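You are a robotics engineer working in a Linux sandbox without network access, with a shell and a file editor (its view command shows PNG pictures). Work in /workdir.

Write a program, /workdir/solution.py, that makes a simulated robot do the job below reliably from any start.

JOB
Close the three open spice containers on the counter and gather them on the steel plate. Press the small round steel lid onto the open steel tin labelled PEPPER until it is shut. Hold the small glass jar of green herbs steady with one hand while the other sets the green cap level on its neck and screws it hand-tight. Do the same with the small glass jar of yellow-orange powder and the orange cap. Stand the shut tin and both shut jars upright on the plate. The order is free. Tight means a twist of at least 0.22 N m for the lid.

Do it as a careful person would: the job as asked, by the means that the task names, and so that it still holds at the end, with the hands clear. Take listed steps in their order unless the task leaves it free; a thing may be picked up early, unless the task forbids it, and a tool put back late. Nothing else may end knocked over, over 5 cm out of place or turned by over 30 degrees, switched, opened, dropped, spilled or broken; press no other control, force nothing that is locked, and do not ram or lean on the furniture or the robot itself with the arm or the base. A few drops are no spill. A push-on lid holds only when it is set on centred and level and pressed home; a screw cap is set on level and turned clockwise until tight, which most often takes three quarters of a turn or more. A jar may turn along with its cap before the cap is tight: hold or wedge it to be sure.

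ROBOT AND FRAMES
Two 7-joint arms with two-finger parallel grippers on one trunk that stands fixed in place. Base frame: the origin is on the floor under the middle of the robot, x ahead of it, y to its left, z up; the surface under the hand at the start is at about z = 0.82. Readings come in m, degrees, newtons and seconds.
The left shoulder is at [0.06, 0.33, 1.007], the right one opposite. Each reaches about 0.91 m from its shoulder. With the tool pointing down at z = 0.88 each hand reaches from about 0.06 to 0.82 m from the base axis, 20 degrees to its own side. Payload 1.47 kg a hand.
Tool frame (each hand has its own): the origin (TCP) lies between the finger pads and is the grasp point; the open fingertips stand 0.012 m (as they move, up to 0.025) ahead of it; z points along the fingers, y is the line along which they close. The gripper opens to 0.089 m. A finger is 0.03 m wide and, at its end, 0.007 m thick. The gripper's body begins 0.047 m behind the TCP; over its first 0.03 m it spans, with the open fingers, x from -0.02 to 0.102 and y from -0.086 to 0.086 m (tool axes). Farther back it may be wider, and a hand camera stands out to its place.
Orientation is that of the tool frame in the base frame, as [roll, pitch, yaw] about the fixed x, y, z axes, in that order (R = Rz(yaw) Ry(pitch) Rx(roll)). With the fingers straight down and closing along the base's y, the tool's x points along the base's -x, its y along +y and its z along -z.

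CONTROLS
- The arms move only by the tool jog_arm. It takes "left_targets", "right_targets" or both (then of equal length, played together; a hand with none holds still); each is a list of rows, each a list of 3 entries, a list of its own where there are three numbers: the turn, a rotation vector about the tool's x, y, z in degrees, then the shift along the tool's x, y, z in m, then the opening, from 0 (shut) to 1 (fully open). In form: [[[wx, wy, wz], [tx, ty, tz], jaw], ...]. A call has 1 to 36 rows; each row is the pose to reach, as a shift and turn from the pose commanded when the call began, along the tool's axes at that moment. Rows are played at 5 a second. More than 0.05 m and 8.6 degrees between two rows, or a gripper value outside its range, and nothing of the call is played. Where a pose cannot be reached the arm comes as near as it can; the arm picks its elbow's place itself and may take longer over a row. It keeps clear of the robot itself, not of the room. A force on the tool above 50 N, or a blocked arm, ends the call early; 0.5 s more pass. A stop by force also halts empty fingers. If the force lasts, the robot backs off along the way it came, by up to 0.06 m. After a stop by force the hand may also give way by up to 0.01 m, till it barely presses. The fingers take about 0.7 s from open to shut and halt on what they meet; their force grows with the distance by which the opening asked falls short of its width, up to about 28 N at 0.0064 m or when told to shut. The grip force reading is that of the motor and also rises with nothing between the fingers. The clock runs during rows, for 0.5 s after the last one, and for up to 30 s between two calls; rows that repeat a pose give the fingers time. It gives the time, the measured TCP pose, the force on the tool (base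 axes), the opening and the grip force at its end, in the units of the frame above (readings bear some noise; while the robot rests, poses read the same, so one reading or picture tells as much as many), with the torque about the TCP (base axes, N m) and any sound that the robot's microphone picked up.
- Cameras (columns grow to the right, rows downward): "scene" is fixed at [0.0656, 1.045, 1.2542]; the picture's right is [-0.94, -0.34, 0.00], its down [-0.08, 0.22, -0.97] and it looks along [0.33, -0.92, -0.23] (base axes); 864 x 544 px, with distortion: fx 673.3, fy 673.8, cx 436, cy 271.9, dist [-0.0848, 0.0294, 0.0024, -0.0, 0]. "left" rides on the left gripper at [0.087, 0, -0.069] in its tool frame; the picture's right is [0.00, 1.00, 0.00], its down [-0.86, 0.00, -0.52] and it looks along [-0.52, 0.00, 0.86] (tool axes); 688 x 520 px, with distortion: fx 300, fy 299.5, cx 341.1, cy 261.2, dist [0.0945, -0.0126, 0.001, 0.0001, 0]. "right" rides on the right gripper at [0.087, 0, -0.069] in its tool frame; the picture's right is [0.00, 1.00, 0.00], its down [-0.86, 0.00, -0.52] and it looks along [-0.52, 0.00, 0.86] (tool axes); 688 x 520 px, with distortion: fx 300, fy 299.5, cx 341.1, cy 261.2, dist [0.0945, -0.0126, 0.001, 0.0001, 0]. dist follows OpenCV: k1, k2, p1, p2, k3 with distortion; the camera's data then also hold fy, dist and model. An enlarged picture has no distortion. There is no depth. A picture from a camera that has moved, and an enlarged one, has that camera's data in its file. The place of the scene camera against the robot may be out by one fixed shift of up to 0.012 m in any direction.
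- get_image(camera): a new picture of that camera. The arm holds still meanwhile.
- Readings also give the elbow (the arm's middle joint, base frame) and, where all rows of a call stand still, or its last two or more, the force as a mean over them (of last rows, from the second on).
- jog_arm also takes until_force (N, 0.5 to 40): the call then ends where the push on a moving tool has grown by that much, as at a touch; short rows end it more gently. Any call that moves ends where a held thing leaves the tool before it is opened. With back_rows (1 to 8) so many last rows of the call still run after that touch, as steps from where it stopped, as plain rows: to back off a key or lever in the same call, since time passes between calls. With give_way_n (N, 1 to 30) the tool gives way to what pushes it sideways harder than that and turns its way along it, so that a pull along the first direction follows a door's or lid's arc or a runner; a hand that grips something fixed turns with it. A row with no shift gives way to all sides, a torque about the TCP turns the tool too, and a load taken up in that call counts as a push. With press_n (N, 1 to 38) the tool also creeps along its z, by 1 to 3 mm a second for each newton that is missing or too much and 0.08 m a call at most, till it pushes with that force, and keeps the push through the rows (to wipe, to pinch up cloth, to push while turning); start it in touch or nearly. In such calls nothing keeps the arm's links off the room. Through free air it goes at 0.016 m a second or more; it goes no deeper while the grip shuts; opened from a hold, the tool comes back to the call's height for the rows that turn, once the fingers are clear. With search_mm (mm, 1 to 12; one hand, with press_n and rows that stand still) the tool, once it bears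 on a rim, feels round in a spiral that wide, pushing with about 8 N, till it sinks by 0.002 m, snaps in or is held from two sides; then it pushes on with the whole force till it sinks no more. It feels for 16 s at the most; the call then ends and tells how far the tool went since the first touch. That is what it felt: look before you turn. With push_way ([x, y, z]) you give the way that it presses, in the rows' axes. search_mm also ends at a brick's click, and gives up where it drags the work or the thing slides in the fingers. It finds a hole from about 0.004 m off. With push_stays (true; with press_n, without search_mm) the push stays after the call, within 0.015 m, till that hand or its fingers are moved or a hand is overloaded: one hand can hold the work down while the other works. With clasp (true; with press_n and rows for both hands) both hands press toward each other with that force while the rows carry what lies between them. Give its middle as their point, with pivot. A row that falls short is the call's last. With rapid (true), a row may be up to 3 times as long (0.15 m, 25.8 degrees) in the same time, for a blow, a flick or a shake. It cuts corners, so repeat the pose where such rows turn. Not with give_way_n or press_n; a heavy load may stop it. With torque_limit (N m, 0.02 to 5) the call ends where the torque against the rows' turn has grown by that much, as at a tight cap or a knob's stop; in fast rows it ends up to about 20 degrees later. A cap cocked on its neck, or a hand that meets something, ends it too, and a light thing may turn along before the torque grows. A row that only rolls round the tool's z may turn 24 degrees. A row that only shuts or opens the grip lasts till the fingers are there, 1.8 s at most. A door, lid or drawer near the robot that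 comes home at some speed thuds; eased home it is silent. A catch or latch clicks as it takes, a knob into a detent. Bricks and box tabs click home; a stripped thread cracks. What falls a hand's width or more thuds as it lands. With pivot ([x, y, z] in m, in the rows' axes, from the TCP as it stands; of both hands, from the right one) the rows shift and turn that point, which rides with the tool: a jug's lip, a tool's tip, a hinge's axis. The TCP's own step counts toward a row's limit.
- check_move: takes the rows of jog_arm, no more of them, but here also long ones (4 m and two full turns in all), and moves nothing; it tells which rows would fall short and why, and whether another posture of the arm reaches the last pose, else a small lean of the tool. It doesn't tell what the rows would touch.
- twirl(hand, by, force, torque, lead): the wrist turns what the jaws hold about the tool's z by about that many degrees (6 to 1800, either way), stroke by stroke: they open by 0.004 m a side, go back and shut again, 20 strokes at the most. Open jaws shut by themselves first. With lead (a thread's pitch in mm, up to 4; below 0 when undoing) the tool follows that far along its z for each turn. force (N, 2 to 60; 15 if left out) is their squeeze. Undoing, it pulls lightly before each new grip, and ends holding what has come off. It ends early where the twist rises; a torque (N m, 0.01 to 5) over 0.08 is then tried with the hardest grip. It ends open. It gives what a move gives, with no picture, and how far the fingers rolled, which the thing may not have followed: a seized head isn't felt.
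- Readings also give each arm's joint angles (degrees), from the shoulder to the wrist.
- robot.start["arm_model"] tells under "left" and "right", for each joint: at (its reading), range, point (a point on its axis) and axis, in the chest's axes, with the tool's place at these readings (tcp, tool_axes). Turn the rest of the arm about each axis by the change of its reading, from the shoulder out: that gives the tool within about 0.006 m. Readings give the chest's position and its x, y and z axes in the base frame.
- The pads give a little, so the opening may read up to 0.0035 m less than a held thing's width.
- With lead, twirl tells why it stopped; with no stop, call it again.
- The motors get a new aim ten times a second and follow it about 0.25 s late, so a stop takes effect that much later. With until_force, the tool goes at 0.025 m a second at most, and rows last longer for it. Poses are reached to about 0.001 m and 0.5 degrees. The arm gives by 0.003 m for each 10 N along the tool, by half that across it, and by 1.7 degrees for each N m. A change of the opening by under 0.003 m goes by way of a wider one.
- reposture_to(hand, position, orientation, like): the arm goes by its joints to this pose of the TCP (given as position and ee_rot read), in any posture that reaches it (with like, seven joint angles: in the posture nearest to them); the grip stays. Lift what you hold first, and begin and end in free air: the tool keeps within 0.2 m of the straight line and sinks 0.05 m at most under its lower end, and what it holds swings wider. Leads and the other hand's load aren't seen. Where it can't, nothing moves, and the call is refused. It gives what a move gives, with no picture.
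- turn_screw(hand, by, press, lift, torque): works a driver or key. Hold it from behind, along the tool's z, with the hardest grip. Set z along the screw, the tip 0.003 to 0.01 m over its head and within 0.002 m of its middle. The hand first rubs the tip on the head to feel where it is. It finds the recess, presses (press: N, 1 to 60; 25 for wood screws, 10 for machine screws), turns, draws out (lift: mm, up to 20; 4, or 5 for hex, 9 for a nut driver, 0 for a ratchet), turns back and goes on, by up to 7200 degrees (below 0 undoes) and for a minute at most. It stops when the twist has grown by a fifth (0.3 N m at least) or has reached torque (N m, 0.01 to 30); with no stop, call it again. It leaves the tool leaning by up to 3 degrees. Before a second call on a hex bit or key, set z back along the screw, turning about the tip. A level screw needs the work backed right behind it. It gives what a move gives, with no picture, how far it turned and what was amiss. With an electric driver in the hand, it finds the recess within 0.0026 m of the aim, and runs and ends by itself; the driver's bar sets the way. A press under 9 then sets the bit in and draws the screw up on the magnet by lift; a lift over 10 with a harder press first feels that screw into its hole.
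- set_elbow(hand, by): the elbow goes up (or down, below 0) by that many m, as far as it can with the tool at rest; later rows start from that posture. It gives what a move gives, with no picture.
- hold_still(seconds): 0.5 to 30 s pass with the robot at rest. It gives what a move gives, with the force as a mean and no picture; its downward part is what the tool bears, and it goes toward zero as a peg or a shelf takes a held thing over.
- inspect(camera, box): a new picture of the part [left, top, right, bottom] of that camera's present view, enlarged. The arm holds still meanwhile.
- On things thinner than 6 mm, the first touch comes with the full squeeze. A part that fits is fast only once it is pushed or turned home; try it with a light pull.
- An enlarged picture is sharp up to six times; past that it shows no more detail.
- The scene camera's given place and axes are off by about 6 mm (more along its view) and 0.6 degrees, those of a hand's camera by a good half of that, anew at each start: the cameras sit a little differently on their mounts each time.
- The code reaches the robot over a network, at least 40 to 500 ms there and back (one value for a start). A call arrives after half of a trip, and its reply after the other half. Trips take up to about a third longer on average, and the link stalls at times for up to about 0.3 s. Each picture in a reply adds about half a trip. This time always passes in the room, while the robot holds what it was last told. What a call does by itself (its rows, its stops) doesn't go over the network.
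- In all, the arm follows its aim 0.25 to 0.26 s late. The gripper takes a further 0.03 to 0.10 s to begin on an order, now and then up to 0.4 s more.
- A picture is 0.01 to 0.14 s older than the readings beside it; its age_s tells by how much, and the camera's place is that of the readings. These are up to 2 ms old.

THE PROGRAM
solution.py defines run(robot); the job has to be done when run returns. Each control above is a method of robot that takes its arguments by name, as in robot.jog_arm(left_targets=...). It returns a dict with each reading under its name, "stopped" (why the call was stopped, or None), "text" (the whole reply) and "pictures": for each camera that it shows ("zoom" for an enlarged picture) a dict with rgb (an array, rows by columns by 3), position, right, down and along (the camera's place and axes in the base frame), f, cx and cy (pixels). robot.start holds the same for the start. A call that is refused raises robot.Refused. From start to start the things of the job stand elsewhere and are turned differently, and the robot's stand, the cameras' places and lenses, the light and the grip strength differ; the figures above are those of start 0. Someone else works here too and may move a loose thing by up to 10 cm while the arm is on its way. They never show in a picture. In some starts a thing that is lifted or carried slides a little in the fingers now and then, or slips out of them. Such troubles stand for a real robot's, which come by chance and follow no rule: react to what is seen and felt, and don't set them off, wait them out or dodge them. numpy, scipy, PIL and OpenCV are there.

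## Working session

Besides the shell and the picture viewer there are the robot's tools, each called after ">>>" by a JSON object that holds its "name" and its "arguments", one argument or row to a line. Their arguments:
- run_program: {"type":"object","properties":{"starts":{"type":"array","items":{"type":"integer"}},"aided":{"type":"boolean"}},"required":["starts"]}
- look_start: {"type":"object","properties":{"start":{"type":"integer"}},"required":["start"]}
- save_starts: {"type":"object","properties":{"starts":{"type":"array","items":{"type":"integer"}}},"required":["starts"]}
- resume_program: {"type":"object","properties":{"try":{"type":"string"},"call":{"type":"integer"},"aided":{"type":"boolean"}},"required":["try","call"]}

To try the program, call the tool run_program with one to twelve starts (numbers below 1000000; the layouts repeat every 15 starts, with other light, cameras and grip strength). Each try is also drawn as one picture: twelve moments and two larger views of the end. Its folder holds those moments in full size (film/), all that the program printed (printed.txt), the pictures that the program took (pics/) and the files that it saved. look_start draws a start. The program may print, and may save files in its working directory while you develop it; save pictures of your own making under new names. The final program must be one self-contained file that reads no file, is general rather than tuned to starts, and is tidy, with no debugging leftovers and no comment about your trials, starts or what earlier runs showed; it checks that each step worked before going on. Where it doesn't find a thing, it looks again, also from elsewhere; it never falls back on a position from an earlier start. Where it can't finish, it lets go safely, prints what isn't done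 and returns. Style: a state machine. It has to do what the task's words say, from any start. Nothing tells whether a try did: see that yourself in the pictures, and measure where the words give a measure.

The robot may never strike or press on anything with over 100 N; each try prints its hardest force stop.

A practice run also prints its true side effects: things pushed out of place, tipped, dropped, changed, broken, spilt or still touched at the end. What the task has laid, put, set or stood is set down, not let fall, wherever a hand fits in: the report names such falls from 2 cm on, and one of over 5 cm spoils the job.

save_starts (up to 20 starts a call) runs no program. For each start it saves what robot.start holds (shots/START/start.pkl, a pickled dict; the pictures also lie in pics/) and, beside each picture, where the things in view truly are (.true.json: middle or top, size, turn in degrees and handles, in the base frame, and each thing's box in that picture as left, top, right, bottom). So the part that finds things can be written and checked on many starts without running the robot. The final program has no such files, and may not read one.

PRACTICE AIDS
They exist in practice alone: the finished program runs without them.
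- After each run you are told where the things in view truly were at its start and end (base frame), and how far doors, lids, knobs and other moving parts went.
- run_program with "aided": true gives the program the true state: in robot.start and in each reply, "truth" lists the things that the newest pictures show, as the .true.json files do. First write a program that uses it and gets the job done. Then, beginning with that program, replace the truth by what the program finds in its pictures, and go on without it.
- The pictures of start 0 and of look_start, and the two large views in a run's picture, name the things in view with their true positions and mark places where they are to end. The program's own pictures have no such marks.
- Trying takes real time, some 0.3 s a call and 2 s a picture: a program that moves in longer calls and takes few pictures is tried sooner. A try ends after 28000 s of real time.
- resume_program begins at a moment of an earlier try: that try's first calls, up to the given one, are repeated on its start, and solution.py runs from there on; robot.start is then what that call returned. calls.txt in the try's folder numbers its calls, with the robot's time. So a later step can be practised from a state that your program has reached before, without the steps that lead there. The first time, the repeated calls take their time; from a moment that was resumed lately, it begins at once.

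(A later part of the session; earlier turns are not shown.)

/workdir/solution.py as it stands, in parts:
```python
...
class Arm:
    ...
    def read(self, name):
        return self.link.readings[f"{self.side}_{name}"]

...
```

```bash
cd /workdir; sed -n 420,800p solution.py
```

```text
        return xy + half[:2], rise, shown, azimuth, False

    xy, rise, shown = fit_resting(view, shape, guess)
    fits = [(xy, rise, shown, None, groove_depth(view, shape, at(xy, guess[2])) > 0.17)]
    if shown < 0.6 and shape.colour != "steel":
        fits += map(on_side, range(0, 180, 10))
    return max(fits, key=lambda fit: fit[2])


def fit_toppled(view, name, guess):
    """Fit a shut jar that lies on its side, by the outlines of its cap and of its contents and label.

    Gives its middle, the azimuth toward its cap, and how well it matches, from 0 to 1.
    """
    def part(mask, radius, first, last):
        sides = [arc(radius - 0.003, radius + 0.003, 0.0215, 90.0, 270.0, 2) + (along, 0.0, 0.0)
                 for along in np.linspace(first + 0.004, last - 0.004, 5)]
        ends = [[(end - step, across, 0.0215), (end + step, across, 0.0215)]
                for end, step in ((first, -0.005), (last, 0.005)) for across in (-0.009, 0.009)]
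        return cv2.GaussianBlur(mask, (0, 0), 0.0015 * view.scale(guess)), np.concatenate([*sides, ends])

    def fit(places, azimuth):
        turn = Rotation.from_euler("z", azimuth, degrees=True).as_matrix()
        values = [sample(image, view.project(places[:, None, None] + pairs @ turn.T)) for image, pairs in parts]
        scores = np.sqrt(np.prod([(value[..., 0] - value[..., 1]).mean(1).clip(0.0) for value in values], 0))
        return scores.max(), azimuth, places[scores.argmax()]

    jar, cap = SHAPES[name], SHAPES[COVERS[name]]
    parts = [part(view.tinted(cap.colour), cap.radius, 0.034, 0.052),
             part(view.tinted(jar.colour, or_label=True), jar.radius, -0.051, 0.018)]
    middle, azimuth = guess, 0.0
    for reach, step, turns in ((0.06, 0.003, range(-180, 180, 5)), (0.004, 0.001, range(-5, 6))):
        places = middle + np.stack(np.meshgrid(*[np.arange(-reach, reach + step / 2, step)] * 2, [0.0]), -1).reshape(-1, 3)
        score, azimuth, middle = max(fit(places, azimuth + turn) for turn in turns)
    return middle[:2], azimuth, score


# ---------------------------------------------------------------- finding things in wide views

def flanks(inner, outer, heights):
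    return np.concatenate([arc(inner, outer, z, 90.0, 270.0, 2) for z in heights])


def probes(name, slack):
    """Groups of (mask, point pairs); on the thing the mask is high at each first point and low at the second.

    The points count from its foot: away from the camera, across, and up.
    """
    shape = SHAPES[name]
    radius, z = shape.rings[0]
    if name == "tin":
        return [("ridge", arc(radius - 0.0006, radius + slack + 0.003, z)),
                ("ridge", arc(radius - 0.0006, radius - slack - 0.004, z))]
    if shape.colour == "steel":
        face = [("plain", arc(0.015, radius + slack + 0.004, z))] if name == "lid" else []
        return [("steel", arc(radius - slack, radius + slack, z)), *face]
    if name.endswith("cap"):
        return [(shape.colour, np.concatenate([arc(0.014, 0.023 + slack, 0.016, -90.0, 90.0, 7),
                                               arc(0.012, 0.023 + slack, 0.002, 90.0, 270.0, 7)]))]
    wide = 0.024 + slack
    return [(shape.colour, np.concatenate([flanks(0.011, wide, (0.054, 0.061, 0.068)), flanks(0.003, wide, (0.058, 0.066))])),
            (shape.colour + " or label", np.concatenate([flanks(0.012, wide, (0.022, 0.036)),
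                                                         arc(0.012, wide, 0.008, 90.0, 270.0, 7)]))]


class WideView(View):
    """A hand camera's whole picture, with masks for the colours of the things."""

    def __init__(self, picture, shift=0.0):
        super().__init__(picture, shift)
        self.masks = {"steel": np.log(self.rgb.min(-1) + 20.0) / 0.7, "plain": self.plain()}
        self.masks["ridge"] = 2.0 * self.masks["steel"]
        for colour in HUES:
            self.masks[colour], self.masks[colour + " or label"] = self.tinted(colour), self.tinted(colour, or_label=True)
        self.masks = {key: mask.astype(np.float32) for key, mask in self.masks.items()}
        rows, columns, _ = self.rgb.shape
        self.clear = np.ones((rows, columns), np.float32)
        for side in (-1, 1):
            finger = np.array([(108, 50), (180, 50), (345, 200), (345, 260), (108, 260)]) * (side, 1) + self.centre
            cv2.fillPoly(self.clear, [finger.astype(np.int32)], 0.0)
        cv2.rectangle(self.clear, (0, 0), (columns - 1, rows - 1), 0.0, 4)

    def likeness(self, name, feet, slack):
        """How much the picture looks like this thing standing at each of these places, and how much of it would show."""
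        away = (feet - self.origin) * (1.0, 1.0, 0.0) + (1e-6, 0.0, 0.0)
        away /= np.linalg.norm(away, axis=1, keepdims=True)
        frames = np.stack([away, np.cross(UP, away), np.broadcast_to(UP, away.shape)], 1)
        scores, shown = [], []
        for key, pairs in probes(name, slack):
            pixels = self.project(feet[:, None] + pairs.reshape(-1, 3) @ frames).reshape(len(feet), -1, 2, 2)
            mask, seen = self.masks[key], sample(self.clear, pixels[:, :, 0])
            peaks = cv2.dilate(mask, np.ones((3, 3) if slack > 0.003 else (2, 2), np.uint8)) if key == "ridge" else mask
            contrast = np.clip(sample(peaks, pixels[:, :, 0]) - sample(mask, pixels[:, :, 1]), -0.5, 1.0)
            scores.append(np.maximum((contrast * seen).sum(1) / (seen.sum(1) + 0.5), 0.0))
            shown.append(seen.mean(1))
        return np.prod(scores, 0) ** (1.0 / len(scores)), np.mean(shown, 0) ** 2


def candidates(views, name, floor=COUNTER):
    """The likeliest places of a thing within the robot's reach, as (score, xy), best first."""
    grid = np.stack(np.meshgrid(np.arange(0.24, 0.82, 0.005), np.arange(-0.64, 0.56, 0.005), [floor]), -1).reshape(-1, 3)
    nearby = np.stack(np.meshgrid(*[np.linspace(-0.0075, 0.0075, 11)] * 2, [0.0]), -1).reshape(-1, 3)

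    def pooled(results):
        scores, shown = np.array(results).transpose(1, 0, 2)
        return (scores * shown).sum(0) / (shown.sum(0) + 0.15)

    rough = pooled([view.likeness(name, grid, 0.005) for view in views])
    found = []
    for _ in range(8):
        peak = grid[rough.argmax()]
        rough[np.linalg.norm(grid - peak, axis=1) < 0.025] = -1.0
        results = [view.likeness(name, peak + nearby, 0.0025) for view in views]
        bests = [(score * shown).argmax() for score, shown in results]
        weights = np.array([score[k] * shown[k] for k, (score, shown) in zip(bests, results)]) + 1e-6
        score = pooled([(score[[k]], shown[[k]]) for k, (score, shown) in zip(bests, results)])[0]
        found.append((score, (peak + weights @ nearby[bests] / weights.sum())[:2]))
    return sorted(found, key=lambda candidate: -candidate[0])


# ---------------------------------------------------------------- the things and the room between them

PLATE_FLOOR, PLATE_FLOOR_RADIUS = COUNTER + 0.004, 0.086
SLOTS = ((0.036, 0.0), (0.049, -130.0), (0.049, 130.0))     # on the plate, for the tin, the first jar and the second
LEANING = 68.0                                  # dip of a hand that leans out to reach farther
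TIPPING_DIPS = (120.0, 30.0)                    # a thing is tipped over by pitching the hand from the one to the other
HOP = (0.006, 0.016)                            # over the bare counter, things are carried between these heights
LOW_THINGS = 0.04                               # a lift that clears the plate and the loose covers
HOLD_HEIGHT, HOLD_DIP, HOLD_RUN = COUNTER + 0.059, 6.0, 0.08
LEAST_GAP, EASY_GAP = 0.006, 0.02


class Thing:
    """What is known about one of the things of the job."""

    def __init__(self, name):
        self.name, self.shape = name, SHAPES[name]
        self.xy, self.floor = None, COUNTER
        self.lost = False
        self.misses = []                        # places where a close look did not show it
        self.cover = None                       # of a container: the lid or cap that is fitted to it
        self.shut = False
        self.setbacks = 0
        self.strayed = False                    # whether it last left the fingers other than planned
        self.upturned = False                   # of a cover
        self.lying = None                       # of a cap or a shut jar on its side: the azimuth of its axis
        self.turned = 0.0                       # of a cap: how far it has been screwed on

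    @property
    def toppled(self):
        return self.shut and self.lying is not None

    @property
    def width(self):
        return 2 * max(self.shape.radius, self.cover.shape.radius if self.cover else 0.0)

    @property
    def length(self):
        return self.cover.shape.seat + self.cover.shape.height if self.cover else self.shape.height

    @property
    def radius(self):
        """The radius of the room that it takes up."""
        return math.hypot(self.width, self.length if self.toppled else 0.0) / 2

    @property
    def grip(self):
        """The height of the TCP over its floor when it is gripped from above."""
        return (self.cover if self.toppled else self).shape.grip

    @property
    def face(self):
        """What shows of it from above: that part's name and the height of its foot."""
        return (self.cover.name, self.floor + self.cover.shape.seat) if self.cover else (self.name, self.floor)

    @property
    def top(self):
        return self.floor + (self.length if self.lying is None else self.width)

    @property
    def perched(self):
        """Whether it lies loose on top of a container."""
        return self.floor > PLATE_FLOOR

    @property
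    def opening(self):
        """How wide the fingers go round it."""
        return min(self.width + 0.018, FULL_OPENING)

    def fills(self, width):
        """Whether fingers this far apart are round its widest part."""
        return self.width * math.cos(math.radians(FACET / 2)) - 0.0013 < width < self.width + 0.004

    def faces_away(self, azimuth):
        """Whether it is a toppled jar that a hand with this azimuth would tip onto its cap."""
        return self.toppled and abs(wrap(azimuth - self.lying)) > 90.0

    def doubt(self, xy):
        """What counts against its being at this place: the way from where it was, and close looks that missed it there."""
        way = 0.0 if self.xy is None else distance(xy, self.xy)
        return 0.4 * way + 2.0 * way ** 2 + 0.12 * sum(distance(xy, miss) < 0.02 for miss in self.misses)

    def lose_cover(self):
        """Its cover has turned out not to be fitted; it lies on top or has fallen off."""
        self.cover.xy, self.cover.floor, self.cover.strayed = self.xy, self.face[1] + 0.005, True
        self.cover = None


@dataclass(frozen=True)
class Carry:
    """How a thing gets to another place: the hand, its dip, and its azimuth at either end."""
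    side: str
    dip: float
    first: float
    last: float


def block(*spans):
    """Points that fill a box."""
    lines = [np.linspace(first, last, math.ceil(abs(last - first) / 0.013) + 1) for first, last in spans]
    return np.stack(np.meshgrid(*lines), -1).reshape(-1, 3)


def hand_points(opening):
    """Points, in tool axes, on the body, camera, fingers and finger links of a hand."""
    half = opening / 2
    finger = np.concatenate([block((-0.016, 0.016), (half, half + 0.015), (-0.025, tip_length(opening))),
                             block((-0.016, 0.016), (half, half + 0.046), (-0.05, -0.025))])
    return np.concatenate([block((-0.028, 0.028), (-0.052, 0.052), (-0.045, -0.045)),
                           block((-0.038, 0.038), (-0.052, 0.052), (-0.075, -0.075)),
                           block((0.03, 0.112), (-0.016, 0.016), (-0.058, -0.058)),
                           block((-0.062, -0.03), (-0.018, 0.018), (-0.078, -0.078)),
                           finger, finger * (1.0, -1.0, 1.0)])


def holder_points():
    """Points, in tool axes, that the level hand and its wrist pass on their way to a jar."""
    return np.concatenate([hand_points(FULL_OPENING),
                           block((-0.016, -0.016), (-0.09, 0.09), (-0.32 - HOLD_RUN, -0.025)),
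                           block((0.0, 0.0), (0.09, 0.16), (-0.32 - HOLD_RUN, -0.18)),
                           block((-0.06, -0.06), (-0.025, 0.025), (-0.14 - HOLD_RUN, -0.075))])


def look_position(thing, xy, azimuth, dip):
    """Where the hand is when its camera looks at a thing from close by."""
    offset = {"plate": (0.0, 0.0, 0.25), "tin": (0.057, 0.0, 0.08)}.get(thing.face[0], (0.057, 0.0, 0.135))
    return at(xy, thing.top) - tool_axes(azimuth, dip) @ ((0.02, 0.0, 0.16) if thing.toppled else offset)


def hold_position(xy, azimuth, back=0.0):
    return at(xy, HOLD_HEIGHT) - (0.006 + back) * tool_axes(azimuth, HOLD_DIP)[:, 2]


def stroke(xy, hold_azimuth):
    """The azimuths between which the right hand turns a cap, clear of the left hand's camera and of its own stop."""
    middle = radial("right", xy) + wrap(hold_azimuth - radial("right", xy))
    return middle + 50.0, max(middle - 40.0, radial("right", xy) - 145.0)


def nearest_flats(flats, azimuth):
    """Of the azimuths at which the fingers meet flat sides, given by one of them, the nearest to `azimuth`."""
    return flats + FACET * np.round((azimuth - flats) / FACET)


class Layout:
    """The things on the counter, and where the hands find room among them."""

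    def __init__(self):
        self.things = {name: Thing(name) for name in SHAPES}
        self.area = None                        # two corners of the part of the counter that the things were found on
        self.slot_turn = 90.0

    def __getitem__(self, name):
        return self.things[name]

    @property
    def apart(self):
        """The things that are not fitted to another."""
        covers = [thing.cover for thing in self.things.values()]
        return [thing for thing in self.things.values() if thing not in covers]

    def others(self, *ignored):
        return [thing for thing in self.apart if thing.xy is not None and thing not in ignored]

    def cover_for(self, container):
        return self[COVERS[container.name]]

    def floor_at(self, xy):
        return PLATE_FLOOR if distance(xy, self["plate"].xy) < self["plate"].radius else COUNTER

    def on_plate(self, thing):
        return (thing.floor == PLATE_FLOOR and not thing.lost and not thing.toppled
                and distance(thing.xy, self["plate"].xy) + thing.shape.radius < PLATE_FLOOR_RADIUS)

    def gathered(self, container):
        return container.shut and self.on_plate(container) and not container.strayed

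    def place(self, thing, xy, floor):
        """Note where a thing is. What stands on the plate goes along if that has been moved."""
        if thing.name == "plate" and thing.xy is not None and distance(xy, thing.xy) > 0.012:
            for other in self.others(thing):
                if other.floor == PLATE_FLOOR:
                    other.xy = other.xy + xy - thing.xy
        thing.xy, thing.floor = xy, floor

    def sightings(self, thing, views, found):
        """Where a thing may be, going by wide views and by the things found so far, as (score, xy, floor, lying).

        A shut jar that a close look has missed may have fallen over, so its cap is then looked for on the counter too.
        """
        name, foot = thing.face
        may_be_on_plate = thing.strayed or thing.floor == PLATE_FLOOR
        poses, options = [(foot - thing.floor, None), (0.012, thing.lying or 0.0)], []
        in_doubt = thing.shut and thing.misses and name.endswith("cap")
        for height, lying in poses if in_doubt else [poses[thing.lying is not None]]:
            for score, xy in candidates(views, name, COUNTER + height):
                beneath = [other.name for other in found if distance(xy, other.xy) < (thing.width + other.width) / 2 - 0.005]
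                if not beneath or (beneath == ["plate"] and may_be_on_plate):
                    options.append((score, xy, self.floor_at(xy) if beneath else COUNTER, lying))
        for container in found:
            if thing.strayed and COVERS.get(container.name) == name:
                top = container.floor + thing.shape.seat + 0.005
                trust = 0.6 if name == "orange cap" else 1.0            # the powder in the open jar looks much like its cap
                options += [(trust * score, xy, top, thing.lying) for score, xy in candidates(views, name, top)
                            if distance(xy, container.xy) < container.radius]
        return options

    def measure(self, thing, view):
        """Update a thing's place from a close view; tells whether it shows there. On the plate less of an outline shows."""
        name, foot = thing.face
        on_plate, rise, lying, upturned = thing.floor == PLATE_FLOOR, 0.0, None, False
        if thing.toppled:
            xy, lying, shown = fit_toppled(view, thing.name, at(thing.xy, thing.floor))
        elif thing.name in COVERS.values():
            xy, rise, shown, lying, upturned = fit_cover(view, thing.shape, at(thing.xy, foot))
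        else:
            shape = LID_FACE if on_plate and name == "lid" else SHAPES[name]
            xy, rise, shown = fit_resting(view, shape, at(thing.xy, foot), on_jar=name.endswith("cap"),
                                          reach=0.06 if on_plate and thing.strayed else 0.02)
        if name == "lid":
            shown *= np.median(sample(view.plain(), view.project(at(xy, thing.top) + arc(0.01, 0.02, 0.0))))
        if shown < (0.35 if on_plate else 0.45) or not -0.035 < rise < 0.02:
            return False
        self.place(thing, xy, thing.floor)
        thing.lying, thing.upturned, thing.misses = lying, upturned, []
        return True

    def outside(self, xy):
        return np.maximum(self.area[0] - xy, xy - self.area[1]).max(-1)

    def gaps(self, points, *ignored):
        """How far each of these points is beside each thing, and above it; of the plate, only the rim counts."""
        others = self.others(*ignored)
        out = np.linalg.norm(points[:, None, :2] - [thing.xy for thing in others], axis=-1)
        hollow = [PLATE_FLOOR_RADIUS if thing.name == "plate" else -1.0 for thing in others]
        return (np.maximum(out - [thing.radius for thing in others], hollow - out),
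                points[:, 2:] - [thing.top for thing in others])

    def gap(self, points, *ignored):
        return np.maximum(*self.gaps(points, *ignored)).min()

    def grip(self, side, thing, foot=None, dip=DOWN):
        """The (merit, azimuth) of the best grip from above on a thing with its foot at this place, or None."""
        foot = at(thing.xy, thing.floor) if foot is None else foot
        position, points = foot + thing.grip * UP, hand_points(thing.opening)
        beneath = [other for other in self.others()
                   if other.top <= foot[2] + 0.01 and distance(other.xy, foot) < other.radius]
        swings = (-FACET / 2, 0.0, FACET / 2) if thing.name in FACETED and not thing.cover else (0.0,)
        rolls = range(-140, 141, 10) if thing.lying is None else wrap(thing.lying - radial(side, foot) + np.array([0, 180]))
        least_gap, options = -LEAST_GAP if thing.toppled else 0.0 if thing.strayed else LEAST_GAP, []
        for roll in rolls:
            azimuth = radial(side, foot) + roll
            if all(reaches(side, place, azimuth, dip)
                   for place in (at(foot, TRAVEL_HEIGHT), look_position(thing, foot, azimuth, dip))):
                placed = position + np.concatenate([points @ tool_axes(azimuth + swing, dip).T for swing in swings])
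                gap, overhang = self.gap(placed, thing, *beneath), max(self.outside(placed[:, :2]).max(), 0.0)
                if gap >= least_gap:
                    cost = 0.00004 * abs(roll) + 0.05 * overhang + 0.05 * thing.faces_away(azimuth)
                    options.append((min(gap, EASY_GAP) - cost, azimuth))
        return max(options, default=None)
```

```bash
cd /workdir; sed -n 800,1190p solution.py
```

```text
    def carry(self, thing, goal):
        """The best way to take a thing to where its foot is at `goal`, or None."""
        options = []
        for side in SHOULDER:
            for dip, cost in ((DOWN, 0.0), (LEANING, 0.01)) if thing.name in COVERS else ((DOWN, 0.0),):
                pick = self.grip(side, thing, dip=dip)
                place = pick and self.grip(side, thing, goal, dip)
                if place:
                    options.append((min(pick[0], place[0]) - cost, Carry(side, dip, pick[1], place[1])))
        return max(options, key=lambda option: option[0], default=(0.0, None))[1]

    def way(self, thing, carry, goal):
        """The short legs on which a thing is carried over a place, round the tall things in between.

        Each is given by the x, y and azimuth at its end, and by how high the thing is lifted on it: 0 over the bare counter,
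        and elsewhere so high that it passes even if it slides in the fingers.
        """
        first, last = np.append(thing.xy, carry.first), np.append(goal[:2], carry.last)
        hand, foot = hand_points(thing.width), arc(0.0, thing.radius, -thing.grip)[:, 1]
        crossed = [other for other in self.others()
                   if other.name == "plate" or min(distance(other.xy, first), distance(other.xy, last)) < other.radius]

        def points(pose, lift):
            position = at(pose, COUNTER + thing.grip + lift)
            return position + np.concatenate([hand @ tool_axes(pose[2], carry.dip).T, foot])

        def room(pose):
            in_reach = reaches(carry.side, at(pose, COUNTER + thing.grip + LOW_THINGS), pose[2], carry.dip)
            return self.gap(points(pose, LOW_THINGS), *crossed) if in_reach else -1.0

        def margin(pose):
            return min(EASY_GAP, at_ends + 0.2 * min(distance(pose, first), distance(pose, last)))

        def lift(pose):
            beside, above = self.gaps(points(pose, 0.0), thing)
            needed = np.max(thing.shape.slide - above, where=beside < margin(pose), initial=0.0)
            return needed if needed > HOP[0] else 0.0

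        def stretches(xy):
            corners = (first, np.append(xy, carry.last), last)
            return [np.linspace(a, b, math.ceil(max(distance(a, b) / 0.012, abs(b[2] - a[2]) / 15.0)) + 1)
                    for a, b in zip(corners, corners[1:])]

        at_ends = max(min(room(first), room(last)) - 0.004, 0.0)
        corners = sorted([last[:2], first[:2], *self.grid(0.04)],
                         key=lambda xy: distance(first, xy) + 1.001 * distance(xy, last))
        corner = next((xy for xy in corners if all(room(pose) >= margin(pose) for pose in np.concatenate(stretches(xy)))),
                      last[:2])
        legs = []
        for poses in stretches(corner):
            lifts = list(map(lift, poses))
            steps = zip(poses[1:], map(max, lifts, lifts[1:]))
            for _, leg in groupby(steps, key=lambda step: (step[1] > 0.0, distance(step[0], poses[0]) // 0.048)):
                ends, needs = zip(*leg)
                legs.append((ends[-1], max(needs)))
        return legs

    def hold(self, jar):
        """The azimuth from which the left hand best holds a jar for the right hand, or None."""
        points, options = holder_points(), []
        for roll in range(-60, -29, 5):
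            azimuth = radial("left", jar.xy) + roll
            first, last = stroke(jar.xy, azimuth)
            wrist = distance(hold_position(jar.xy, azimuth, 0.24), SHOULDER["left"])
            if (0.30 < wrist < 0.62 and first - last >= 45.0
                    and reaches("right", look_position(jar, jar.xy, first, DOWN), first)):
                placed = hold_position(jar.xy, azimuth) + points @ tool_axes(azimuth, HOLD_DIP).T
                gap = self.gap(placed, jar, self.cover_for(jar))
                if gap >= LEAST_GAP:
                    options.append((min(gap, EASY_GAP) - 0.0002 * abs(roll + 45), azimuth))
        return max(options, default=(0.0, None))[1]

    def closing_side(self, container):
        """How many of a container and its cover are out of reach for the hand best placed to close it, and that hand."""
        def cover_fault(side):
            return not (container.cover or self.grip(side, self.cover_for(container)))

        if container.name != "tin":
            return (self.hold(container) is None) + cover_fault("right"), "right"
        return min(((not self.grip(side, container)) + cover_fault(side), side) for side in SHOULDER)

    def slot(self, container):
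        """Where a container's foot goes on the plate: its own place there, or the nearest one with room."""
        plate, tin = self["plate"], self["tin"]
        jars = sorted((self["green jar"], self["orange jar"]), key=lambda jar: (not self.gathered(jar), jar is not container))
        slots = dict(zip((tin, *jars), SLOTS))

        def own_place(thing, turn):
            radius, angle = slots[thing]
            return at(plate.xy + radius * heading(turn + angle), PLATE_FLOOR)

        def served(thing, foot):
            return (all(distance(foot, other.xy) > thing.radius + other.radius + 0.01 for other in self.others(thing, plate))
                    and any(self.grip(side, thing, foot, dip) for side in SHOULDER for dip in (DOWN, LEANING)))

        if not any(map(self.gathered, slots)):
            self.slot_turn = next((turn for turn in (90.0, 60.0, 120.0, 30.0, 150.0, 0.0, 180.0)
                                   if all(served(thing, own_place(thing, turn)) for thing in slots)), 90.0)
        places = [own_place(container, self.slot_turn + turn) for turn in sorted(range(-170, 181, 10), key=abs)]
        return next((foot for foot in places if served(container, foot)), places[0])

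    def hindrances(self, container):
        """How much keeps the next step with a container from being done where the things now stand; 0 if nothing does."""
        if container.toppled:
            return int(not any(self.grip(side, container) for side in SHOULDER))
        return int(not self.carry(container, self.slot(container))) if container.shut else self.closing_side(container)[0]

    def grid(self, spacing):
        return np.stack(np.meshgrid(*[np.arange(least, most, spacing) for least, most in zip(*self.area)]), -1).reshape(-1, 2)

    def is_free(self, thing, xy, margin):
        return all(distance(xy, other.xy) > thing.radius + other.radius + margin for other in self.others(thing))

    def free_places(self, thing):
        """Places on the counter with room for a thing, the nearest first."""
        edge, margin = 0.01 - thing.width / 2, 0.005 if thing.toppled else 0.03
        places = [xy for xy in self.grid(0.02) if self.outside(xy) < edge and self.is_free(thing, xy, margin)]
        return sorted(places, key=lambda xy: distance(xy, thing.xy))

    def helpful_move(self, container):
        """The shortest move, as a thing and its new place, after which less hinders the work on a container; or two Nones."""
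        def helps(thing, xy):
            home, (thing.xy, thing.floor) = (thing.xy, thing.floor), (xy, COUNTER)
            left = self.hindrances(container)
            thing.xy, thing.floor = home
            return left < present

        present = self.hindrances(container)
        movable = [thing for thing in self.others(self["plate"])
                   if not thing.lost and (thing in (container, self.cover_for(container)) or helps(thing, None))]
        moves = [(thing, xy) for thing in movable for xy in self.free_places(thing)]
        for thing, xy in sorted(moves, key=lambda move: (self.gathered(move[0]), distance(move[0].xy, move[1]))):
            if (self.carry(thing, at(xy, COUNTER))
                    and all(helps(thing, xy + 0.01 * heading(angle)) for angle in (0, 90, 180, 270))):
                return thing, xy
        return None, None

    def tipping_place(self, thing):
        """A hand and a place where it has room to tip a thing over, or two Nones. The hand points away from its shoulder."""
        points = np.concatenate([hand_points(thing.opening), block((-0.05, -0.05), (-0.05, 0.05), (-0.25, -0.1))])
        grips = sorted(((*grip, side) for side in SHOULDER if (grip := self.grip(side, thing))), reverse=True)
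        for _, first, side in grips:
            poses = [(0.0, dip) for dip in (*TIPPING_DIPS, DOWN)]
            if thing.faces_away(first):
                poses += [(90.0, DOWN), (-90.0, DOWN)]
            for xy in self.free_places(thing):
                azimuth = radial(side, xy)
                placed = np.concatenate([points @ tool_axes(azimuth + roll, dip).T for roll, dip in poses])
                if (0.42 < distance(xy, SHOULDER[side]) < 0.56 and self.outside(xy + 0.13 * heading(azimuth)) < 0.05
                        and self.gap(at(xy, COUNTER + 0.025) + placed, thing) > 0.012):
                    return side, xy
        return None, None


# ---------------------------------------------------------------- the job

VANTAGES = ((0.46, 0.19, 1.20, 0.0), (0.46, 0.38, 1.18, -10.0), (0.54, 0.13, 1.12, -15.0), (0.36, 0.15, 1.22, 20.0))
PARKING = (0.36, 0.50, 1.15, 15.0)              # x, y, z and azimuth of the left hand; the right one mirrors them
SURVEY_DIP = 65.0
CAMERA = np.array([0.087, 0.0, -0.069])
CAMERA_AXES = np.array([[0.0, 1.0, 0.0], [-0.8564, 0.0, -0.5163], [-0.5163, 0.0, 0.8564]]).T
LEAST_LIKENESS = 0.36
HOOK_DIP = 82.0
THREAD_PITCH = 0.004
TIGHT, TIGHT_ENOUGH = 0.33, 0.25                # twist aimed for, and the least that will do where the grip slips first
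MOST_SETBACKS, MOST_TROUBLES = 12, 24           # with one container, and in all


class State(Enum):
    SURVEY = auto()
    CALIBRATE = auto()
    CHOOSE = auto()
    MAKE_ROOM = auto()
    TAKE_OFF = auto()
    FIND_TOPPLED = auto()
    TURN_OVER = auto()
    GAUGE = auto()
    SIGHT = auto()
    FETCH = auto()
    SET_LID = auto()
    PRESS = auto()
    HOLD = auto()
    SET_CAP = auto()
    SCREW = auto()
    GATHER = auto()
    REVIEW = auto()
    RECOVER = auto()
    DONE = auto()


class Job:
    """The state machine. Each state is the method of its name, which gives the next state or raises Trouble."""

    def __init__(self, robot):
        self.link = Link(robot)
        self.arms = {side: Arm(self.link, side) for side in SHOULDER}
        self.layout = Layout()
        self.containers = [self.layout[name] for name in COVERS]
        self.first_views = [WideView(robot.start["pictures"][side]) for side in SHOULDER]
        self.container = self.cover = None      # the ones being worked on
        self.worker = None                      # the arm that fits them together
        self.work_azimuth = None                # of that hand when it sets the cover on
        self.hold_azimuth = None                # of the left hand when it holds a jar
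        self.troubles = 0

    def run(self):
        state = State.SURVEY
        while state is not State.DONE:
            try:
                state = getattr(self, state.name.lower())()
            except Trouble as trouble:
                print(f"{state.name}: {trouble}")
                self.troubles += 1
                if self.container:
                    self.container.setbacks += 1
                state = State.RECOVER if self.troubles <= MOST_TROUBLES + 2 else State.DONE
        self.report()

    def report(self):
        for container in self.containers:
            if not container.shut:
                print(f"Not done: the {container.name} is not shut.")
            if not self.layout.on_plate(container):
                print(f"Not done: the {container.name} is not on the plate.")

    # ------------------------------------------------------------ states

    def survey(self):
        """Find every thing in wide views, from more places if one doesn't show."""
        views, self.first_views = self.first_views, []
        for vantage in VANTAGES:
            for arm in self.arms.values():
                self.stand_by(arm, vantage, SURVEY_DIP)
            views += [self.wide_view(arm) for arm in self.arms.values()]
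            if self.identify(views):
                break
        for thing in self.layout.apart:
            if thing.xy is None:
                raise Trouble(f"cannot see the {thing.name}")
        if self.layout.area is None:
            places = [thing.xy for thing in self.layout.apart]
            self.layout.area = np.min(places, 0), np.max(places, 0)
        return State.CALIBRATE

    def calibrate(self):
        """Learn how each hand's camera sits, from two looks at one thing with the hand turned in between."""
        for side, arm in self.arms.items():
            if arm.mount is not None:
                continue
            thing = min(map(self.layout.cover_for, self.containers), key=lambda cover: distance(cover.xy, SHOULDER[side]))
            self.make_way(arm)
            shots = []
            for roll in (60.0, -60.0):
                self.locate(arm, thing, radial(side, thing.xy) + roll)
                shots.append((self.close_picture(arm, thing), arm.axes, thing.xy))
            mount = np.zeros(3)
            for _ in range(2):
                (first, first_rise, _), (second, second_rise, _) = (
                    fit_resting(View(picture, axes @ mount), thing.shape, at(xy, thing.floor)) for picture, axes, xy in shots)
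                mount[:2] += np.linalg.solve((shots[0][1] - shots[1][1])[:2, :2], second - first)
                mount[2] += (first_rise + second_rise) / 2
            if np.abs(mount[:2]).max() > 0.011:
                raise Trouble(f"the {thing.name} moved between two looks")
            arm.mount = mount
        return State.CHOOSE

    def choose(self):
        """Pick the next step. A container that gives trouble waits till the others have had their turn."""
        pending = [container for container in self.containers
                   if not self.layout.gathered(container) and container.setbacks < MOST_SETBACKS]
        if not pending:
            self.container = None
            return State.REVIEW
        self.container = container = min(pending, key=lambda thing: (thing.setbacks // 4, thing is not self.container))
        self.cover = cover = self.layout.cover_for(container)
        for thing in (container, cover):
            if thing.lost:
                raise Trouble(f"cannot see the {thing.name}")
        if container.toppled:
            return State.FIND_TOPPLED
        if not container.cover and cover.perched:
            return State.TAKE_OFF
        if self.layout.hindrances(container):
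            return State.MAKE_ROOM
        if container.shut:
            return State.GATHER
        if cover.upturned or cover.lying is not None:
            return State.TURN_OVER
        self.worker = self.arms[self.layout.closing_side(container)[1]]
        self.make_way(self.worker)
        if container.name == "tin":
            return State.PRESS if container.cover else State.GAUGE
        return State.SIGHT

    def make_room(self):
        """Move the container, its cover or a thing in the way, so that the work on the container becomes possible."""
        thing, place = self.layout.helpful_move(self.container)
        if thing is None:
            raise Trouble(f"there is no room to work on the {self.container.name}")
        self.shift(thing, at(place, COUNTER))
        self.container.setbacks += 1
        return State.CHOOSE

    def take_off(self):
        """Put a cover that lies loose on top of its container back on the counter."""
        for place in self.layout.free_places(self.cover):
            if self.layout.carry(self.cover, at(place, COUNTER)):
                self.shift(self.cover, at(place, COUNTER))
                return State.SURVEY
        raise Trouble(f"neither hand can take the {self.cover.name} off")

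    def find_toppled(self):
        """See from close by how a jar lies that has fallen over."""
        jar = self.container
        arm = self.arms[min(SHOULDER, key=lambda side: distance(jar.xy, SHOULDER[side]))]
        self.make_way(arm)
        self.locate(arm, jar, radial(arm.side, jar.xy))
        return State.MAKE_ROOM if self.layout.hindrances(jar) else State.TURN_OVER

    def turn_over(self):
        """Right a toppled jar, or a cover on its side or upside down, by quarter turns at a place with room for them.

        A jar that can only be gripped the wrong way round is first laid crosswise, for another grip.
        """
        thing = self.container if self.container.toppled else self.cover
        side, place = self.layout.tipping_place(thing)
        if side is None:
            raise Trouble(f"there is no room to turn the {thing.name} over")
        arm = self.arms[side]
        self.make_way(arm)
        self.approach(arm, thing)
        self.pick(arm, thing)
        crosswise = thing.faces_away(arm.azimuth)
        self.transport(arm, place, radial(side, place) + (90.0 if crosswise else 0.0))
        self.set_down(arm, at(place, COUNTER))
        if crosswise:
            thing.setbacks += 1
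            return State.CHOOSE
        if thing.upturned:
            self.quarter_turn(arm, thing, flat=True)
        self.quarter_turn(arm, thing, flat=False)
        thing.upturned, thing.lying = False, None
        arm.fly(at(place, TRAVEL_HEIGHT), arm.azimuth)
        return State.SURVEY

    def gauge(self):
        """Measure the tin from close by, and feel how its flat sides stand."""
        tin, arm = self.container, self.worker
        self.approach(arm, tin)
        self.reach_down(arm, at(tin.xy, tin.floor + tin.grip))
        self.work_azimuth = self.feel_flats(arm, tin)
        return State.FETCH

    def sight(self):
        """Measure the jar from close by, and settle from which side it will be held."""
        jar, arm = self.container, self.worker
        arm.set_opening(jar.opening)
        self.locate(arm, jar, stroke(jar.xy, self.layout.hold(jar))[0])
        self.hold_azimuth = self.layout.hold(jar)
        if self.hold_azimuth is None:
            return State.CHOOSE
        self.work_azimuth = stroke(jar.xy, self.hold_azimuth)[0]
        if not jar.cover:
            return State.FETCH
        self.reach_down(arm, at(jar.xy, jar.face[1] + jar.cover.grip + 0.003), self.work_azimuth)
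        return State.HOLD

    def fetch(self):
        """Pick up the container's lid or cap, if it lies the right way up, and take it over the container."""
        container, cover, arm = self.container, self.cover, self.worker
        self.approach(arm, cover)
        if cover.upturned or cover.lying is not None:
            return State.CHOOSE
        self.pick(arm, cover)
        self.transport(arm, container.xy, self.work_azimuth)
        return State.SET_LID if container.name == "tin" else State.HOLD

    def set_lid(self):
        """Set the lid on the tin, flat side to flat side. It is a close fit: its back edge is hooked over the rim and
        drawn snug, and then it is levelled; where it jams, it is twisted a little for the next try."""
        tin, arm, flats = self.container, self.worker, self.work_azimuth

        def position(middle, back_edge, azimuth, dip):
            return at(middle, back_edge + tin.radius * math.cos(math.radians(dip))) - tool_axes(azimuth, dip) @ arm.load_foot

        middle, draw = tin.xy - 0.008 * heading(flats), 0.012
        hooked = position(middle, tin.top, flats, HOOK_DIP)
        arm.go(hooked + 0.012 * UP, dip=HOOK_DIP, step=0.02, rest=1)
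        if not arm.lower(hooked[2] - 0.02, force=2.0, step=0.002):
            raise Trouble("the lid did not meet the tin")
```

```bash
cd /workdir; sed -n 1190,1571p solution.py
```

```text
            raise Trouble("the lid did not meet the tin")
        back_edge = tin.top + arm.aim[2] - hooked[2] + 0.0025
        for azimuth in flats + np.array([0.0, 0.0, 2.5, -2.5, 5.0, -5.0]):
            middle = middle + draw * heading(azimuth)
            arm.move(position(middle, back_edge, azimuth, HOOK_DIP), azimuth, HOOK_DIP, step=0.002, turn=3.0)
            level = position(middle + 0.002 * heading(azimuth), back_edge, azimuth, DOWN)
            arm.move(level, dip=DOWN, turn=1.0, until_force=3.0)
            on = (arm.dip > DOWN - 1.5 and arm.lower(level[2] - 0.014, force=3.0, step=0.002)
                  and arm.aim[2] < level[2] - 0.0035)
            self.check_load(arm)
            middle, draw = arm.load_place[:2], 0.002
            if on:
                tin.cover, tin.xy, arm.load = self.cover, middle, None
                arm.set_opening(FULL_OPENING)
                return State.PRESS
        raise Trouble("the lid does not go onto the tin")

    def press(self):
        """Press the lid home with the fingertips."""
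        tin, arm = self.container, self.worker
        self.approach(arm, tin)
        arm.set_opening(0.027)
        home = tin.top + tip_length(0.027)
        arm.go(at(tin.xy, arm.aim[2]))
        arm.go(at(tin.xy, home + 0.015))
        if not arm.lower(home - 0.004, step=0.002):
            raise Trouble("the fingertips did not meet the lid")
        for force in (20.0, 30.0):
            if not self.link.heard("snap"):
                arm.move(press_n=force, rest=6)
        tin.shut = self.link.heard("snap") or arm.position[2] < home + 0.003
        if not tin.shut:
            tin.lose_cover()
            raise Trouble("the lid did not go home")
        arm.rise()
        return State.CHOOSE

    def hold(self):
        """Take hold of the jar from the side with the left hand, while the right one waits just over it."""
        jar, holder, azimuth = self.container, self.arms["left"], self.hold_azimuth
        holder.set_opening(FULL_OPENING)
        holder.repose(hold_position(jar.xy, azimuth, HOLD_RUN + 0.03) + 0.12 * UP, azimuth, HOLD_DIP, level_posture(jar.xy))
        self.check_place(holder, jar, 0.025)
        holder.go(hold_position(jar.xy, azimuth, HOLD_RUN), step=0.02, until_force=6.0)
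        holder.go(hold_position(jar.xy, azimuth), step=0.02, until_force=4.0)
        if not jar.fills(holder.set_opening(0.0)):
            raise Trouble(f"the left hand has no hold of the {jar.name}")
        return State.SCREW if jar.cover else State.SET_CAP

    def set_cap(self):
        """Set the cap level on the held jar's neck, feeling for the fit if it lands on the rim."""
        jar, cap, arm = self.container, self.cover, self.worker
        self.check_load(arm)
        seated = at(jar.xy, jar.floor + cap.shape.seat + 0.003) - arm.aim_axes @ arm.load_foot
        arm.go(seated + 0.024 * UP, rest=1)
        on = arm.lower(seated[2] - 0.012, force=2.5, step=0.002)
        if on and arm.position[2] > seated[2] + 0.003:
            rim = arm.position[2]
            on = "sank" in (arm.move(press_n=8.0, search_mm=5.0, rest=3)["stopped"] or "") or arm.position[2] < rim - 0.007
        self.check_load(arm)
        if not on:
            raise Trouble(f"the {cap.name} did not go onto the {jar.name}")
        jar.cover, cap.turned, arm.load = cap, 0.0, None
        return State.SCREW

    def screw(self):
        """Turn the cap clockwise, stroke by stroke, until both wrists feel it tight."""
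        jar, cap, arm = self.container, self.cover, self.worker
        first, last = stroke(jar.xy, self.hold_azimuth)
        lowest = jar.face[1] + cap.grip
        position, twists, tight = at(jar.xy, lowest + 0.0025), [0.0], False
        while not tight:
            arm.set_opening(jar.opening)
            arm.go(position, first, rest=1)
            azimuth, idle, fresh = first, self.twist(), cap.turned == 0.0
            if not cap.fills(arm.set_opening(0.0)) or cap.turned > 600.0:
                jar.lose_cover()
                raise Trouble(f"the {cap.name} is not on its thread")
            while not tight and azimuth > (last - 10.0 if twists[-1] > 0.1 else last):
                step = 4.0 if twists[-1] > 0.08 else min(12.0, max(azimuth - last, 4.0))
                azimuth, cap.turned = azimuth - step, cap.turned + step
                position[2] = max(position[2] - THREAD_PITCH * step / 360.0, lowest)
                arm.move(position, azimuth, turn=12.0, rest=2)
                twists.append(self.twist() - idle)
                tight = (min(twists[-2:]) > TIGHT
                         or (len(twists) > 6 and min(np.median(twists[-6:]), *twists[-2:]) > TIGHT_ENOUGH))
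            if tight and fresh:
                arm.move(azimuth=first + 4.0)
                jar.cover, arm.load = None, cap
                raise Trouble(f"the {cap.name} binds at once, as if it sat askew")
        jar.shut = True
        arm.set_opening(jar.opening)
        self.withdraw()
        return State.CHOOSE

    def gather(self):
        """Stand the shut container on the plate."""
        self.look_at_plate()
        self.shift(self.container, self.layout.slot(self.container))
        return State.SURVEY

    def review(self):
        """Look at the plate and at each container on it, and take the hands away."""
        gathered = [container for container in self.containers if self.layout.gathered(container)]
        self.look_at_plate()
        for container in gathered:
            if not self.layout.gathered(container):
                raise Trouble(f"the {container.name} is not on the plate's floor")
        self.stand_by(self.arms["left"], PARKING)
        return State.DONE

    def recover(self):
        """Put down what is carried, let go, get the hands clear, and begin again from what can be seen."""
        for arm in self.arms.values():
            arm.resync()
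            if arm.load and arm.set_opening(0.0) < EMPTY:
                arm.load.strayed = True
                self.unload(arm)
        self.withdraw()
        for arm in self.arms.values():
            if arm.load:
                self.put_aside(arm)
        for arm in self.arms.values():
            self.stand_by(arm, PARKING)
        return State.SURVEY if self.troubles <= MOST_TROUBLES else State.DONE

    # ------------------------------------------------------------ looking and feeling

    def shift_of(self, arm):
        return 0.0 if arm.mount is None else arm.axes @ arm.mount

    def wide_view(self, arm):
        return WideView(self.link.call("get_image", camera=arm.side)["pictures"][arm.side], self.shift_of(arm))

    def identify(self, views):
        """Update the places of the things from wide views; tells whether all that should show do.

        A thing that doesn't show is taken to be where it was, until a close look has missed it there.
        """
        found, complete = [], True
        for thing in self.layout.apart:
            options = [(*sighting, True) for sighting in self.layout.sightings(thing, views, found)]
            if thing.xy is not None:
                options.append((LEAST_LIKENESS + 0.09, thing.xy, thing.floor, thing.lying, thing.floor == PLATE_FLOOR))
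            options = [(score - thing.doubt(xy), xy, *more) for score, xy, *more in options]
            score, xy, floor, lying, seen = max(options, key=lambda option: option[0], default=(0.0, None, None, None, False))
            thing.lost = score < LEAST_LIKENESS
            complete = complete and seen and not thing.lost
            if not thing.lost:
                self.layout.place(thing, xy, floor)
                thing.lying = lying
                found.append(thing)
        return complete

    def zoom(self, arm, point, half):
        """An enlarged picture of what lies within about `half` of a point."""
        local = CAMERA_AXES.T @ (arm.axes.T @ (point - arm.position) - CAMERA)
        middle = np.array([343.0, 260.0]) + 300.0 * local[:2] / local[2]
        span = 300.0 * half / local[2] * np.array([1.32, 1.0])
        box = np.clip([middle - span, middle + span], 0, (688, 520)).astype(int)
        return self.link.call("inspect", camera=arm.side, box=box.ravel().tolist())["pictures"]["zoom"]

    def close_picture(self, arm, thing):
        return self.zoom(arm, at(thing.xy, thing.top), 1.5 * thing.radius + 0.013)

    def locate(self, arm, thing, azimuth, dip=DOWN):
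        """Measure a thing's place from close by; gives the view."""
        for _ in range(3):
            arm.fly(look_position(thing, thing.xy, azimuth, dip), azimuth, dip)
            view, expected = View(self.close_picture(arm, thing), self.shift_of(arm)), thing.xy
            if not self.layout.measure(thing, view):
                break
            if distance(thing.xy, expected) < 0.012:
                return view
        thing.misses.append(thing.xy)
        raise Trouble(f"the {thing.name} is not where it was seen")

    def look_at_plate(self):
        """Measure the places of the plate and of the containers on it."""
        plate, arm = self.layout["plate"], self.arms["left"]
        self.make_way(arm)
        view = self.locate(arm, plate, radial("left", plate.xy), LEANING)
        for container in self.containers:
            if container.floor == PLATE_FLOOR and not self.layout.measure(container, view):
                if container.strayed:
                    container.misses.append(container.xy)
                container.strayed = True
                raise Trouble(f"the {container.name} is not where it was put")

    def check_place(self, arm, thing, tolerance):
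        """See with the camera of a hand that has come near a thing that it has stayed in its place."""
        name, foot = thing.face
        found = [(score, distance(xy, thing.xy)) for score, xy in candidates([self.wide_view(arm)], name, foot)]
        here = max((score for score, off in found if off <= tolerance), default=0.0)
        if here < 0.15 or any(score > here + 0.08 for score, off in found if off < 0.115):
            raise Trouble(f"the {thing.name} is not where it was seen")

    def check_load(self, arm):
        if not arm.load.fills(arm.read("gripper_width")):
            raise Trouble(f"the {arm.load.name} has slipped")

    def feel_flats(self, arm, thing):
        """Gauge the width of the tin or lid between the fingers from five sides; gives the azimuth at which it is least."""
        azimuths, widths = arm.azimuth + FACET * np.linspace(0.4, -0.4, 5), []
        for azimuth in azimuths:
            arm.go(azimuth=azimuth, rest=1)
            widths.append(arm.set_opening(0.0))
            arm.set_opening(thing.opening)
            if not thing.fills(widths[-1]):
                thing.misses.append(thing.xy)
                raise Trouble(f"the {thing.name} is not between the fingers")
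        guesses = azimuths.mean() + FACET * np.linspace(-0.5, 0.5, 121)[:, None]
        to_corner = FACET / 2 - np.abs(nearest_flats(guesses, azimuths) - azimuths)
        return guesses[np.std(widths - thing.width * np.cos(np.radians(to_corner)), axis=1).argmin(), 0]

    def twist(self):
        """The twist between the two hands about the vertical."""
        return (self.arms["right"].read("ft_torque")[2] - self.arms["left"].read("ft_torque")[2]) / 2

    # ------------------------------------------------------------ handling

    def stand_by(self, arm, pose, dip=DOWN):
        """Bring an empty hand to a pose high over its own side, in the arm's usual posture."""
        x, y, z, azimuth = np.array(pose) * (1.0, OUTWARD[arm.side], 1.0, OUTWARD[arm.side])
        if np.linalg.norm(arm.aim - (x, y, z)) > 0.01:
            if arm.aim[2] < TRAVEL_HEIGHT + 0.04:
                arm.move(at(arm.aim, TRAVEL_HEIGHT + 0.05))
            arm.opening = FULL_OPENING
            arm.repose(np.array([x, y, z]), azimuth, dip, upright_posture(arm.side, (x, y)))
            arm.set_opening(FULL_OPENING)

    def make_way(self, arm):
        self.stand_by(self.arms["left" if arm.side == "right" else "right"], PARKING)

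    def withdraw(self):
        """Open the empty hands and take them away, a level one backward first. A held cover is only lifted a little."""
        for arm in reversed(self.arms.values()):
            if arm.dip < 45.0:
                arm.set_opening(FULL_OPENING)
                arm.move(arm.aim - HOLD_RUN * arm.aim_axes[:, 2], step=0.02)
                arm.move(arm.aim - 0.03 * arm.aim_axes[:, 2] + 0.12 * UP)
                self.stand_by(arm, PARKING)
            elif not arm.load:
                if arm.read("gripper_width") > EMPTY:
                    arm.set_opening(max(arm.opening, arm.read("gripper_width") + 0.016))
                arm.move(at(arm.aim, max(arm.aim[2], TRAVEL_HEIGHT)), step=0.03)
            elif arm.load not in self.containers:
                arm.move(arm.aim + 0.025 * UP, step=0.01)

    def approach(self, arm, thing, dip=DOWN):
        """Look at a thing from close by, with the hand opened and turned to grip it."""
        grip = self.layout.grip(arm.side, thing, dip=dip)
        if not grip:
            raise Trouble(f"there is no room for the hand at the {thing.name}")
        arm.set_opening(thing.opening)
        self.locate(arm, thing, grip[1], dip)

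    def reach_down(self, arm, position, azimuth=None):
        """Take the open hand over a place and down to it; a touch on the way is trouble."""
        arm.go(at(position, min(arm.aim[2], TRAVEL_HEIGHT)), azimuth)
        if arm.aim[2] > COUNTER + 0.14:
            arm.go(at(position, COUNTER + 0.14))
        arm.go(position, step=0.005, until_force=4.0)

    def pick(self, arm, thing):
        """Grip the thing that a hand has approached."""
        foot, askew = at(thing.xy, thing.floor), 0.0 if thing.lying is None else wrap(2 * (thing.lying - arm.azimuth)) / 2
        self.reach_down(arm, foot + thing.grip * UP, arm.azimuth + askew)
        if thing.name == "lid" and not thing.perched:
            arm.go(azimuth=self.feel_flats(arm, thing), rest=1)
        if not thing.fills(arm.set_opening(0.0)):
            thing.misses.append(thing.xy)
            raise Trouble(f"the {thing.name} is not between the fingers")
        arm.load, arm.load_foot = thing, arm.axes.T @ (foot - arm.position) * (1.0, 0.0, 1.0)

    def carry_to(self, arm, position, azimuth=None, **options):
        arm.go(position, azimuth, step=0.02, **options)
        self.check_load(arm)

    def transport(self, arm, xy, azimuth):
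        """Take what a hand grips over a place, as low as the way allows.

        It may slide in the fingers, and must not be dragged then. So over the bare counter it goes in rising hops, with a dip
        in between that tells whether it hangs lower than it did; and a container that is lifted higher stops at a touch.
        """
        thing, hopped = arm.load, False
        for pose, lift in self.layout.way(thing, Carry(arm.side, arm.dip, arm.azimuth, arm.unwound(xy, azimuth)), xy):
            lowest, highest = self.layout.floor_at(arm.aim) + thing.grip + np.array(HOP)
            if (hopped or not lift) and arm.aim[2] > lowest and arm.lower(lowest, force=3.0):
                raise Trouble(f"the {thing.name} has slid down in the fingers")
            first, last = [COUNTER + thing.grip + lift] * 2 if lift else (lowest, highest)
            if arm.aim[2] < first - 0.001:
                self.carry_to(arm, at(arm.aim, first))
            guard = {"until_force": 3.5} if lift and thing in self.containers else {}
            self.carry_to(arm, at(pose, last), pose[2], **guard)
            hopped = not lift

    def shift(self, thing, foot):
        """Carry a thing to where its foot is at this place."""
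        carry = self.layout.carry(thing, foot)
        if not carry:
            raise Trouble(f"neither hand can carry the {thing.name}")
        arm = self.arms[carry.side]
        self.make_way(arm)
        self.approach(arm, thing, carry.dip)
        self.pick(arm, thing)
        self.transport(arm, foot, carry.last)
        if foot[2] == PLATE_FLOOR:
            self.check_place(arm, self.layout["plate"], 0.011)
        self.set_down(arm, foot)
        arm.rise()

    def set_down(self, arm, foot):
        """Lower what a hand carries until it stands, and let go of it."""
        position = foot - arm.aim_axes @ arm.load_foot
        arm.go(at(position, arm.aim[2]), step=0.02)
        touched = arm.lower(position[2] - 0.014, force=3.0, step=0.003)
        self.check_load(arm)
        if not touched or arm.position[2] > position[2] + 0.022:
            raise Trouble(f"the {arm.load.name} found no footing")
        arm.load.strayed = False
        self.let_go(arm)

    def unload(self, arm):
        """Note that what a hand carried now rests under it."""
        thing, xy = arm.load, arm.load_place[:2]
        thing.xy, thing.floor, arm.load = xy, self.layout.floor_at(xy), None
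        if thing.lying is not None:
            thing.lying = arm.azimuth

    def let_go(self, arm):
        opening = arm.load.opening
        self.unload(arm)
        arm.set_opening(opening)

    def put_aside(self, arm):
        """Set what a hand carries down on a free part of the counter, or else where it is.

        It may hang lower than it did, and may yet fall, so it goes slowly and only as high as its grip calls for.
        A cover that comes to rest at its container's height is fitted after all, and has brought the container along.
        """
        thing, dip = arm.load, DOWN if arm.dip > (DOWN + LEANING) / 2 else LEANING
        thing.xy, thing.floor, thing.strayed = arm.load_place[:2], COUNTER, True
        base = COUNTER + thing.grip + (0.004 if thing.fills(arm.read("gripper_width")) else 0.034)
        stays = self.layout.is_free(thing, thing.xy, 0.004) and self.layout.grip(arm.side, thing, dip=dip)
        for xy in [] if stays else self.layout.free_places(thing):
            grip = self.layout.grip(arm.side, thing, at(xy, COUNTER), dip)
            if grip:
                for pose, lift in self.layout.way(thing, Carry(arm.side, dip, arm.azimuth, arm.unwound(xy, grip[1])), xy):
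                    arm.move(at(arm.aim, max(arm.aim[2], base + max(lift, thing.shape.slide))), step=0.01)
                    arm.move(at(pose, arm.aim[2]), pose[2], dip, step=0.005)
                break
        arm.lower(COUNTER + thing.grip - 0.014, force=3.0)
        for container in self.containers:
            if self.layout.cover_for(container) is thing and abs(arm.load_place[2] - COUNTER - thing.shape.seat) < 0.01:
                container.cover, arm.load = thing, container
        self.let_go(arm)
        arm.move(at(arm.aim, TRAVEL_HEIGHT), step=0.03)

    def quarter_turn(self, arm, thing, flat):
        """Tip the thing between the open fingers back by a quarter turn: from flat onto its side, or from its side flat."""
        heights, tips = (thing.length / 2, 0.49 * thing.width), tip_length(thing.width)
        before, after = heights if flat else heights[::-1]
        middle = np.array([0.006, 0.0, tips] if flat else [-0.008, 0.0, tips - 0.004])
        clear, (steep, shallow) = max(0.06, math.hypot(*heights) + 0.01), TIPPING_DIPS

        def position(height, dip):
            return at(thing.xy, COUNTER + height) - tool_axes(arm.azimuth, dip) @ middle

        arm.go(position(clear, arm.dip))
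        arm.go(position(clear, steep), dip=steep)
        arm.go(position(before, steep), step=0.004, until_force=4.0)
        if not thing.fills(arm.set_opening(0.0)):
            raise Trouble(f"the {thing.name} is not between the fingers")
        arm.go(position(clear, steep), step=0.01)
        arm.go(position(clear, shallow), dip=shallow)
        arm.lower(position(after - 0.006, shallow)[2], force=2.5, step=0.002)
        arm.set_opening(thing.opening)


def run(robot):
    Job(robot).run()
```

```bash
cd /workdir; cp solution.py dev/final_b.py; md5sum solution.py; python -c "import ast;ast.parse(open('solution.py').read())"; python -m pyflakes solution.py 2>&1 | head
```

```text
768fc356fb76ad3739fe5d00778ab43c  solution.py
python3.13: No module named pyflakes
```

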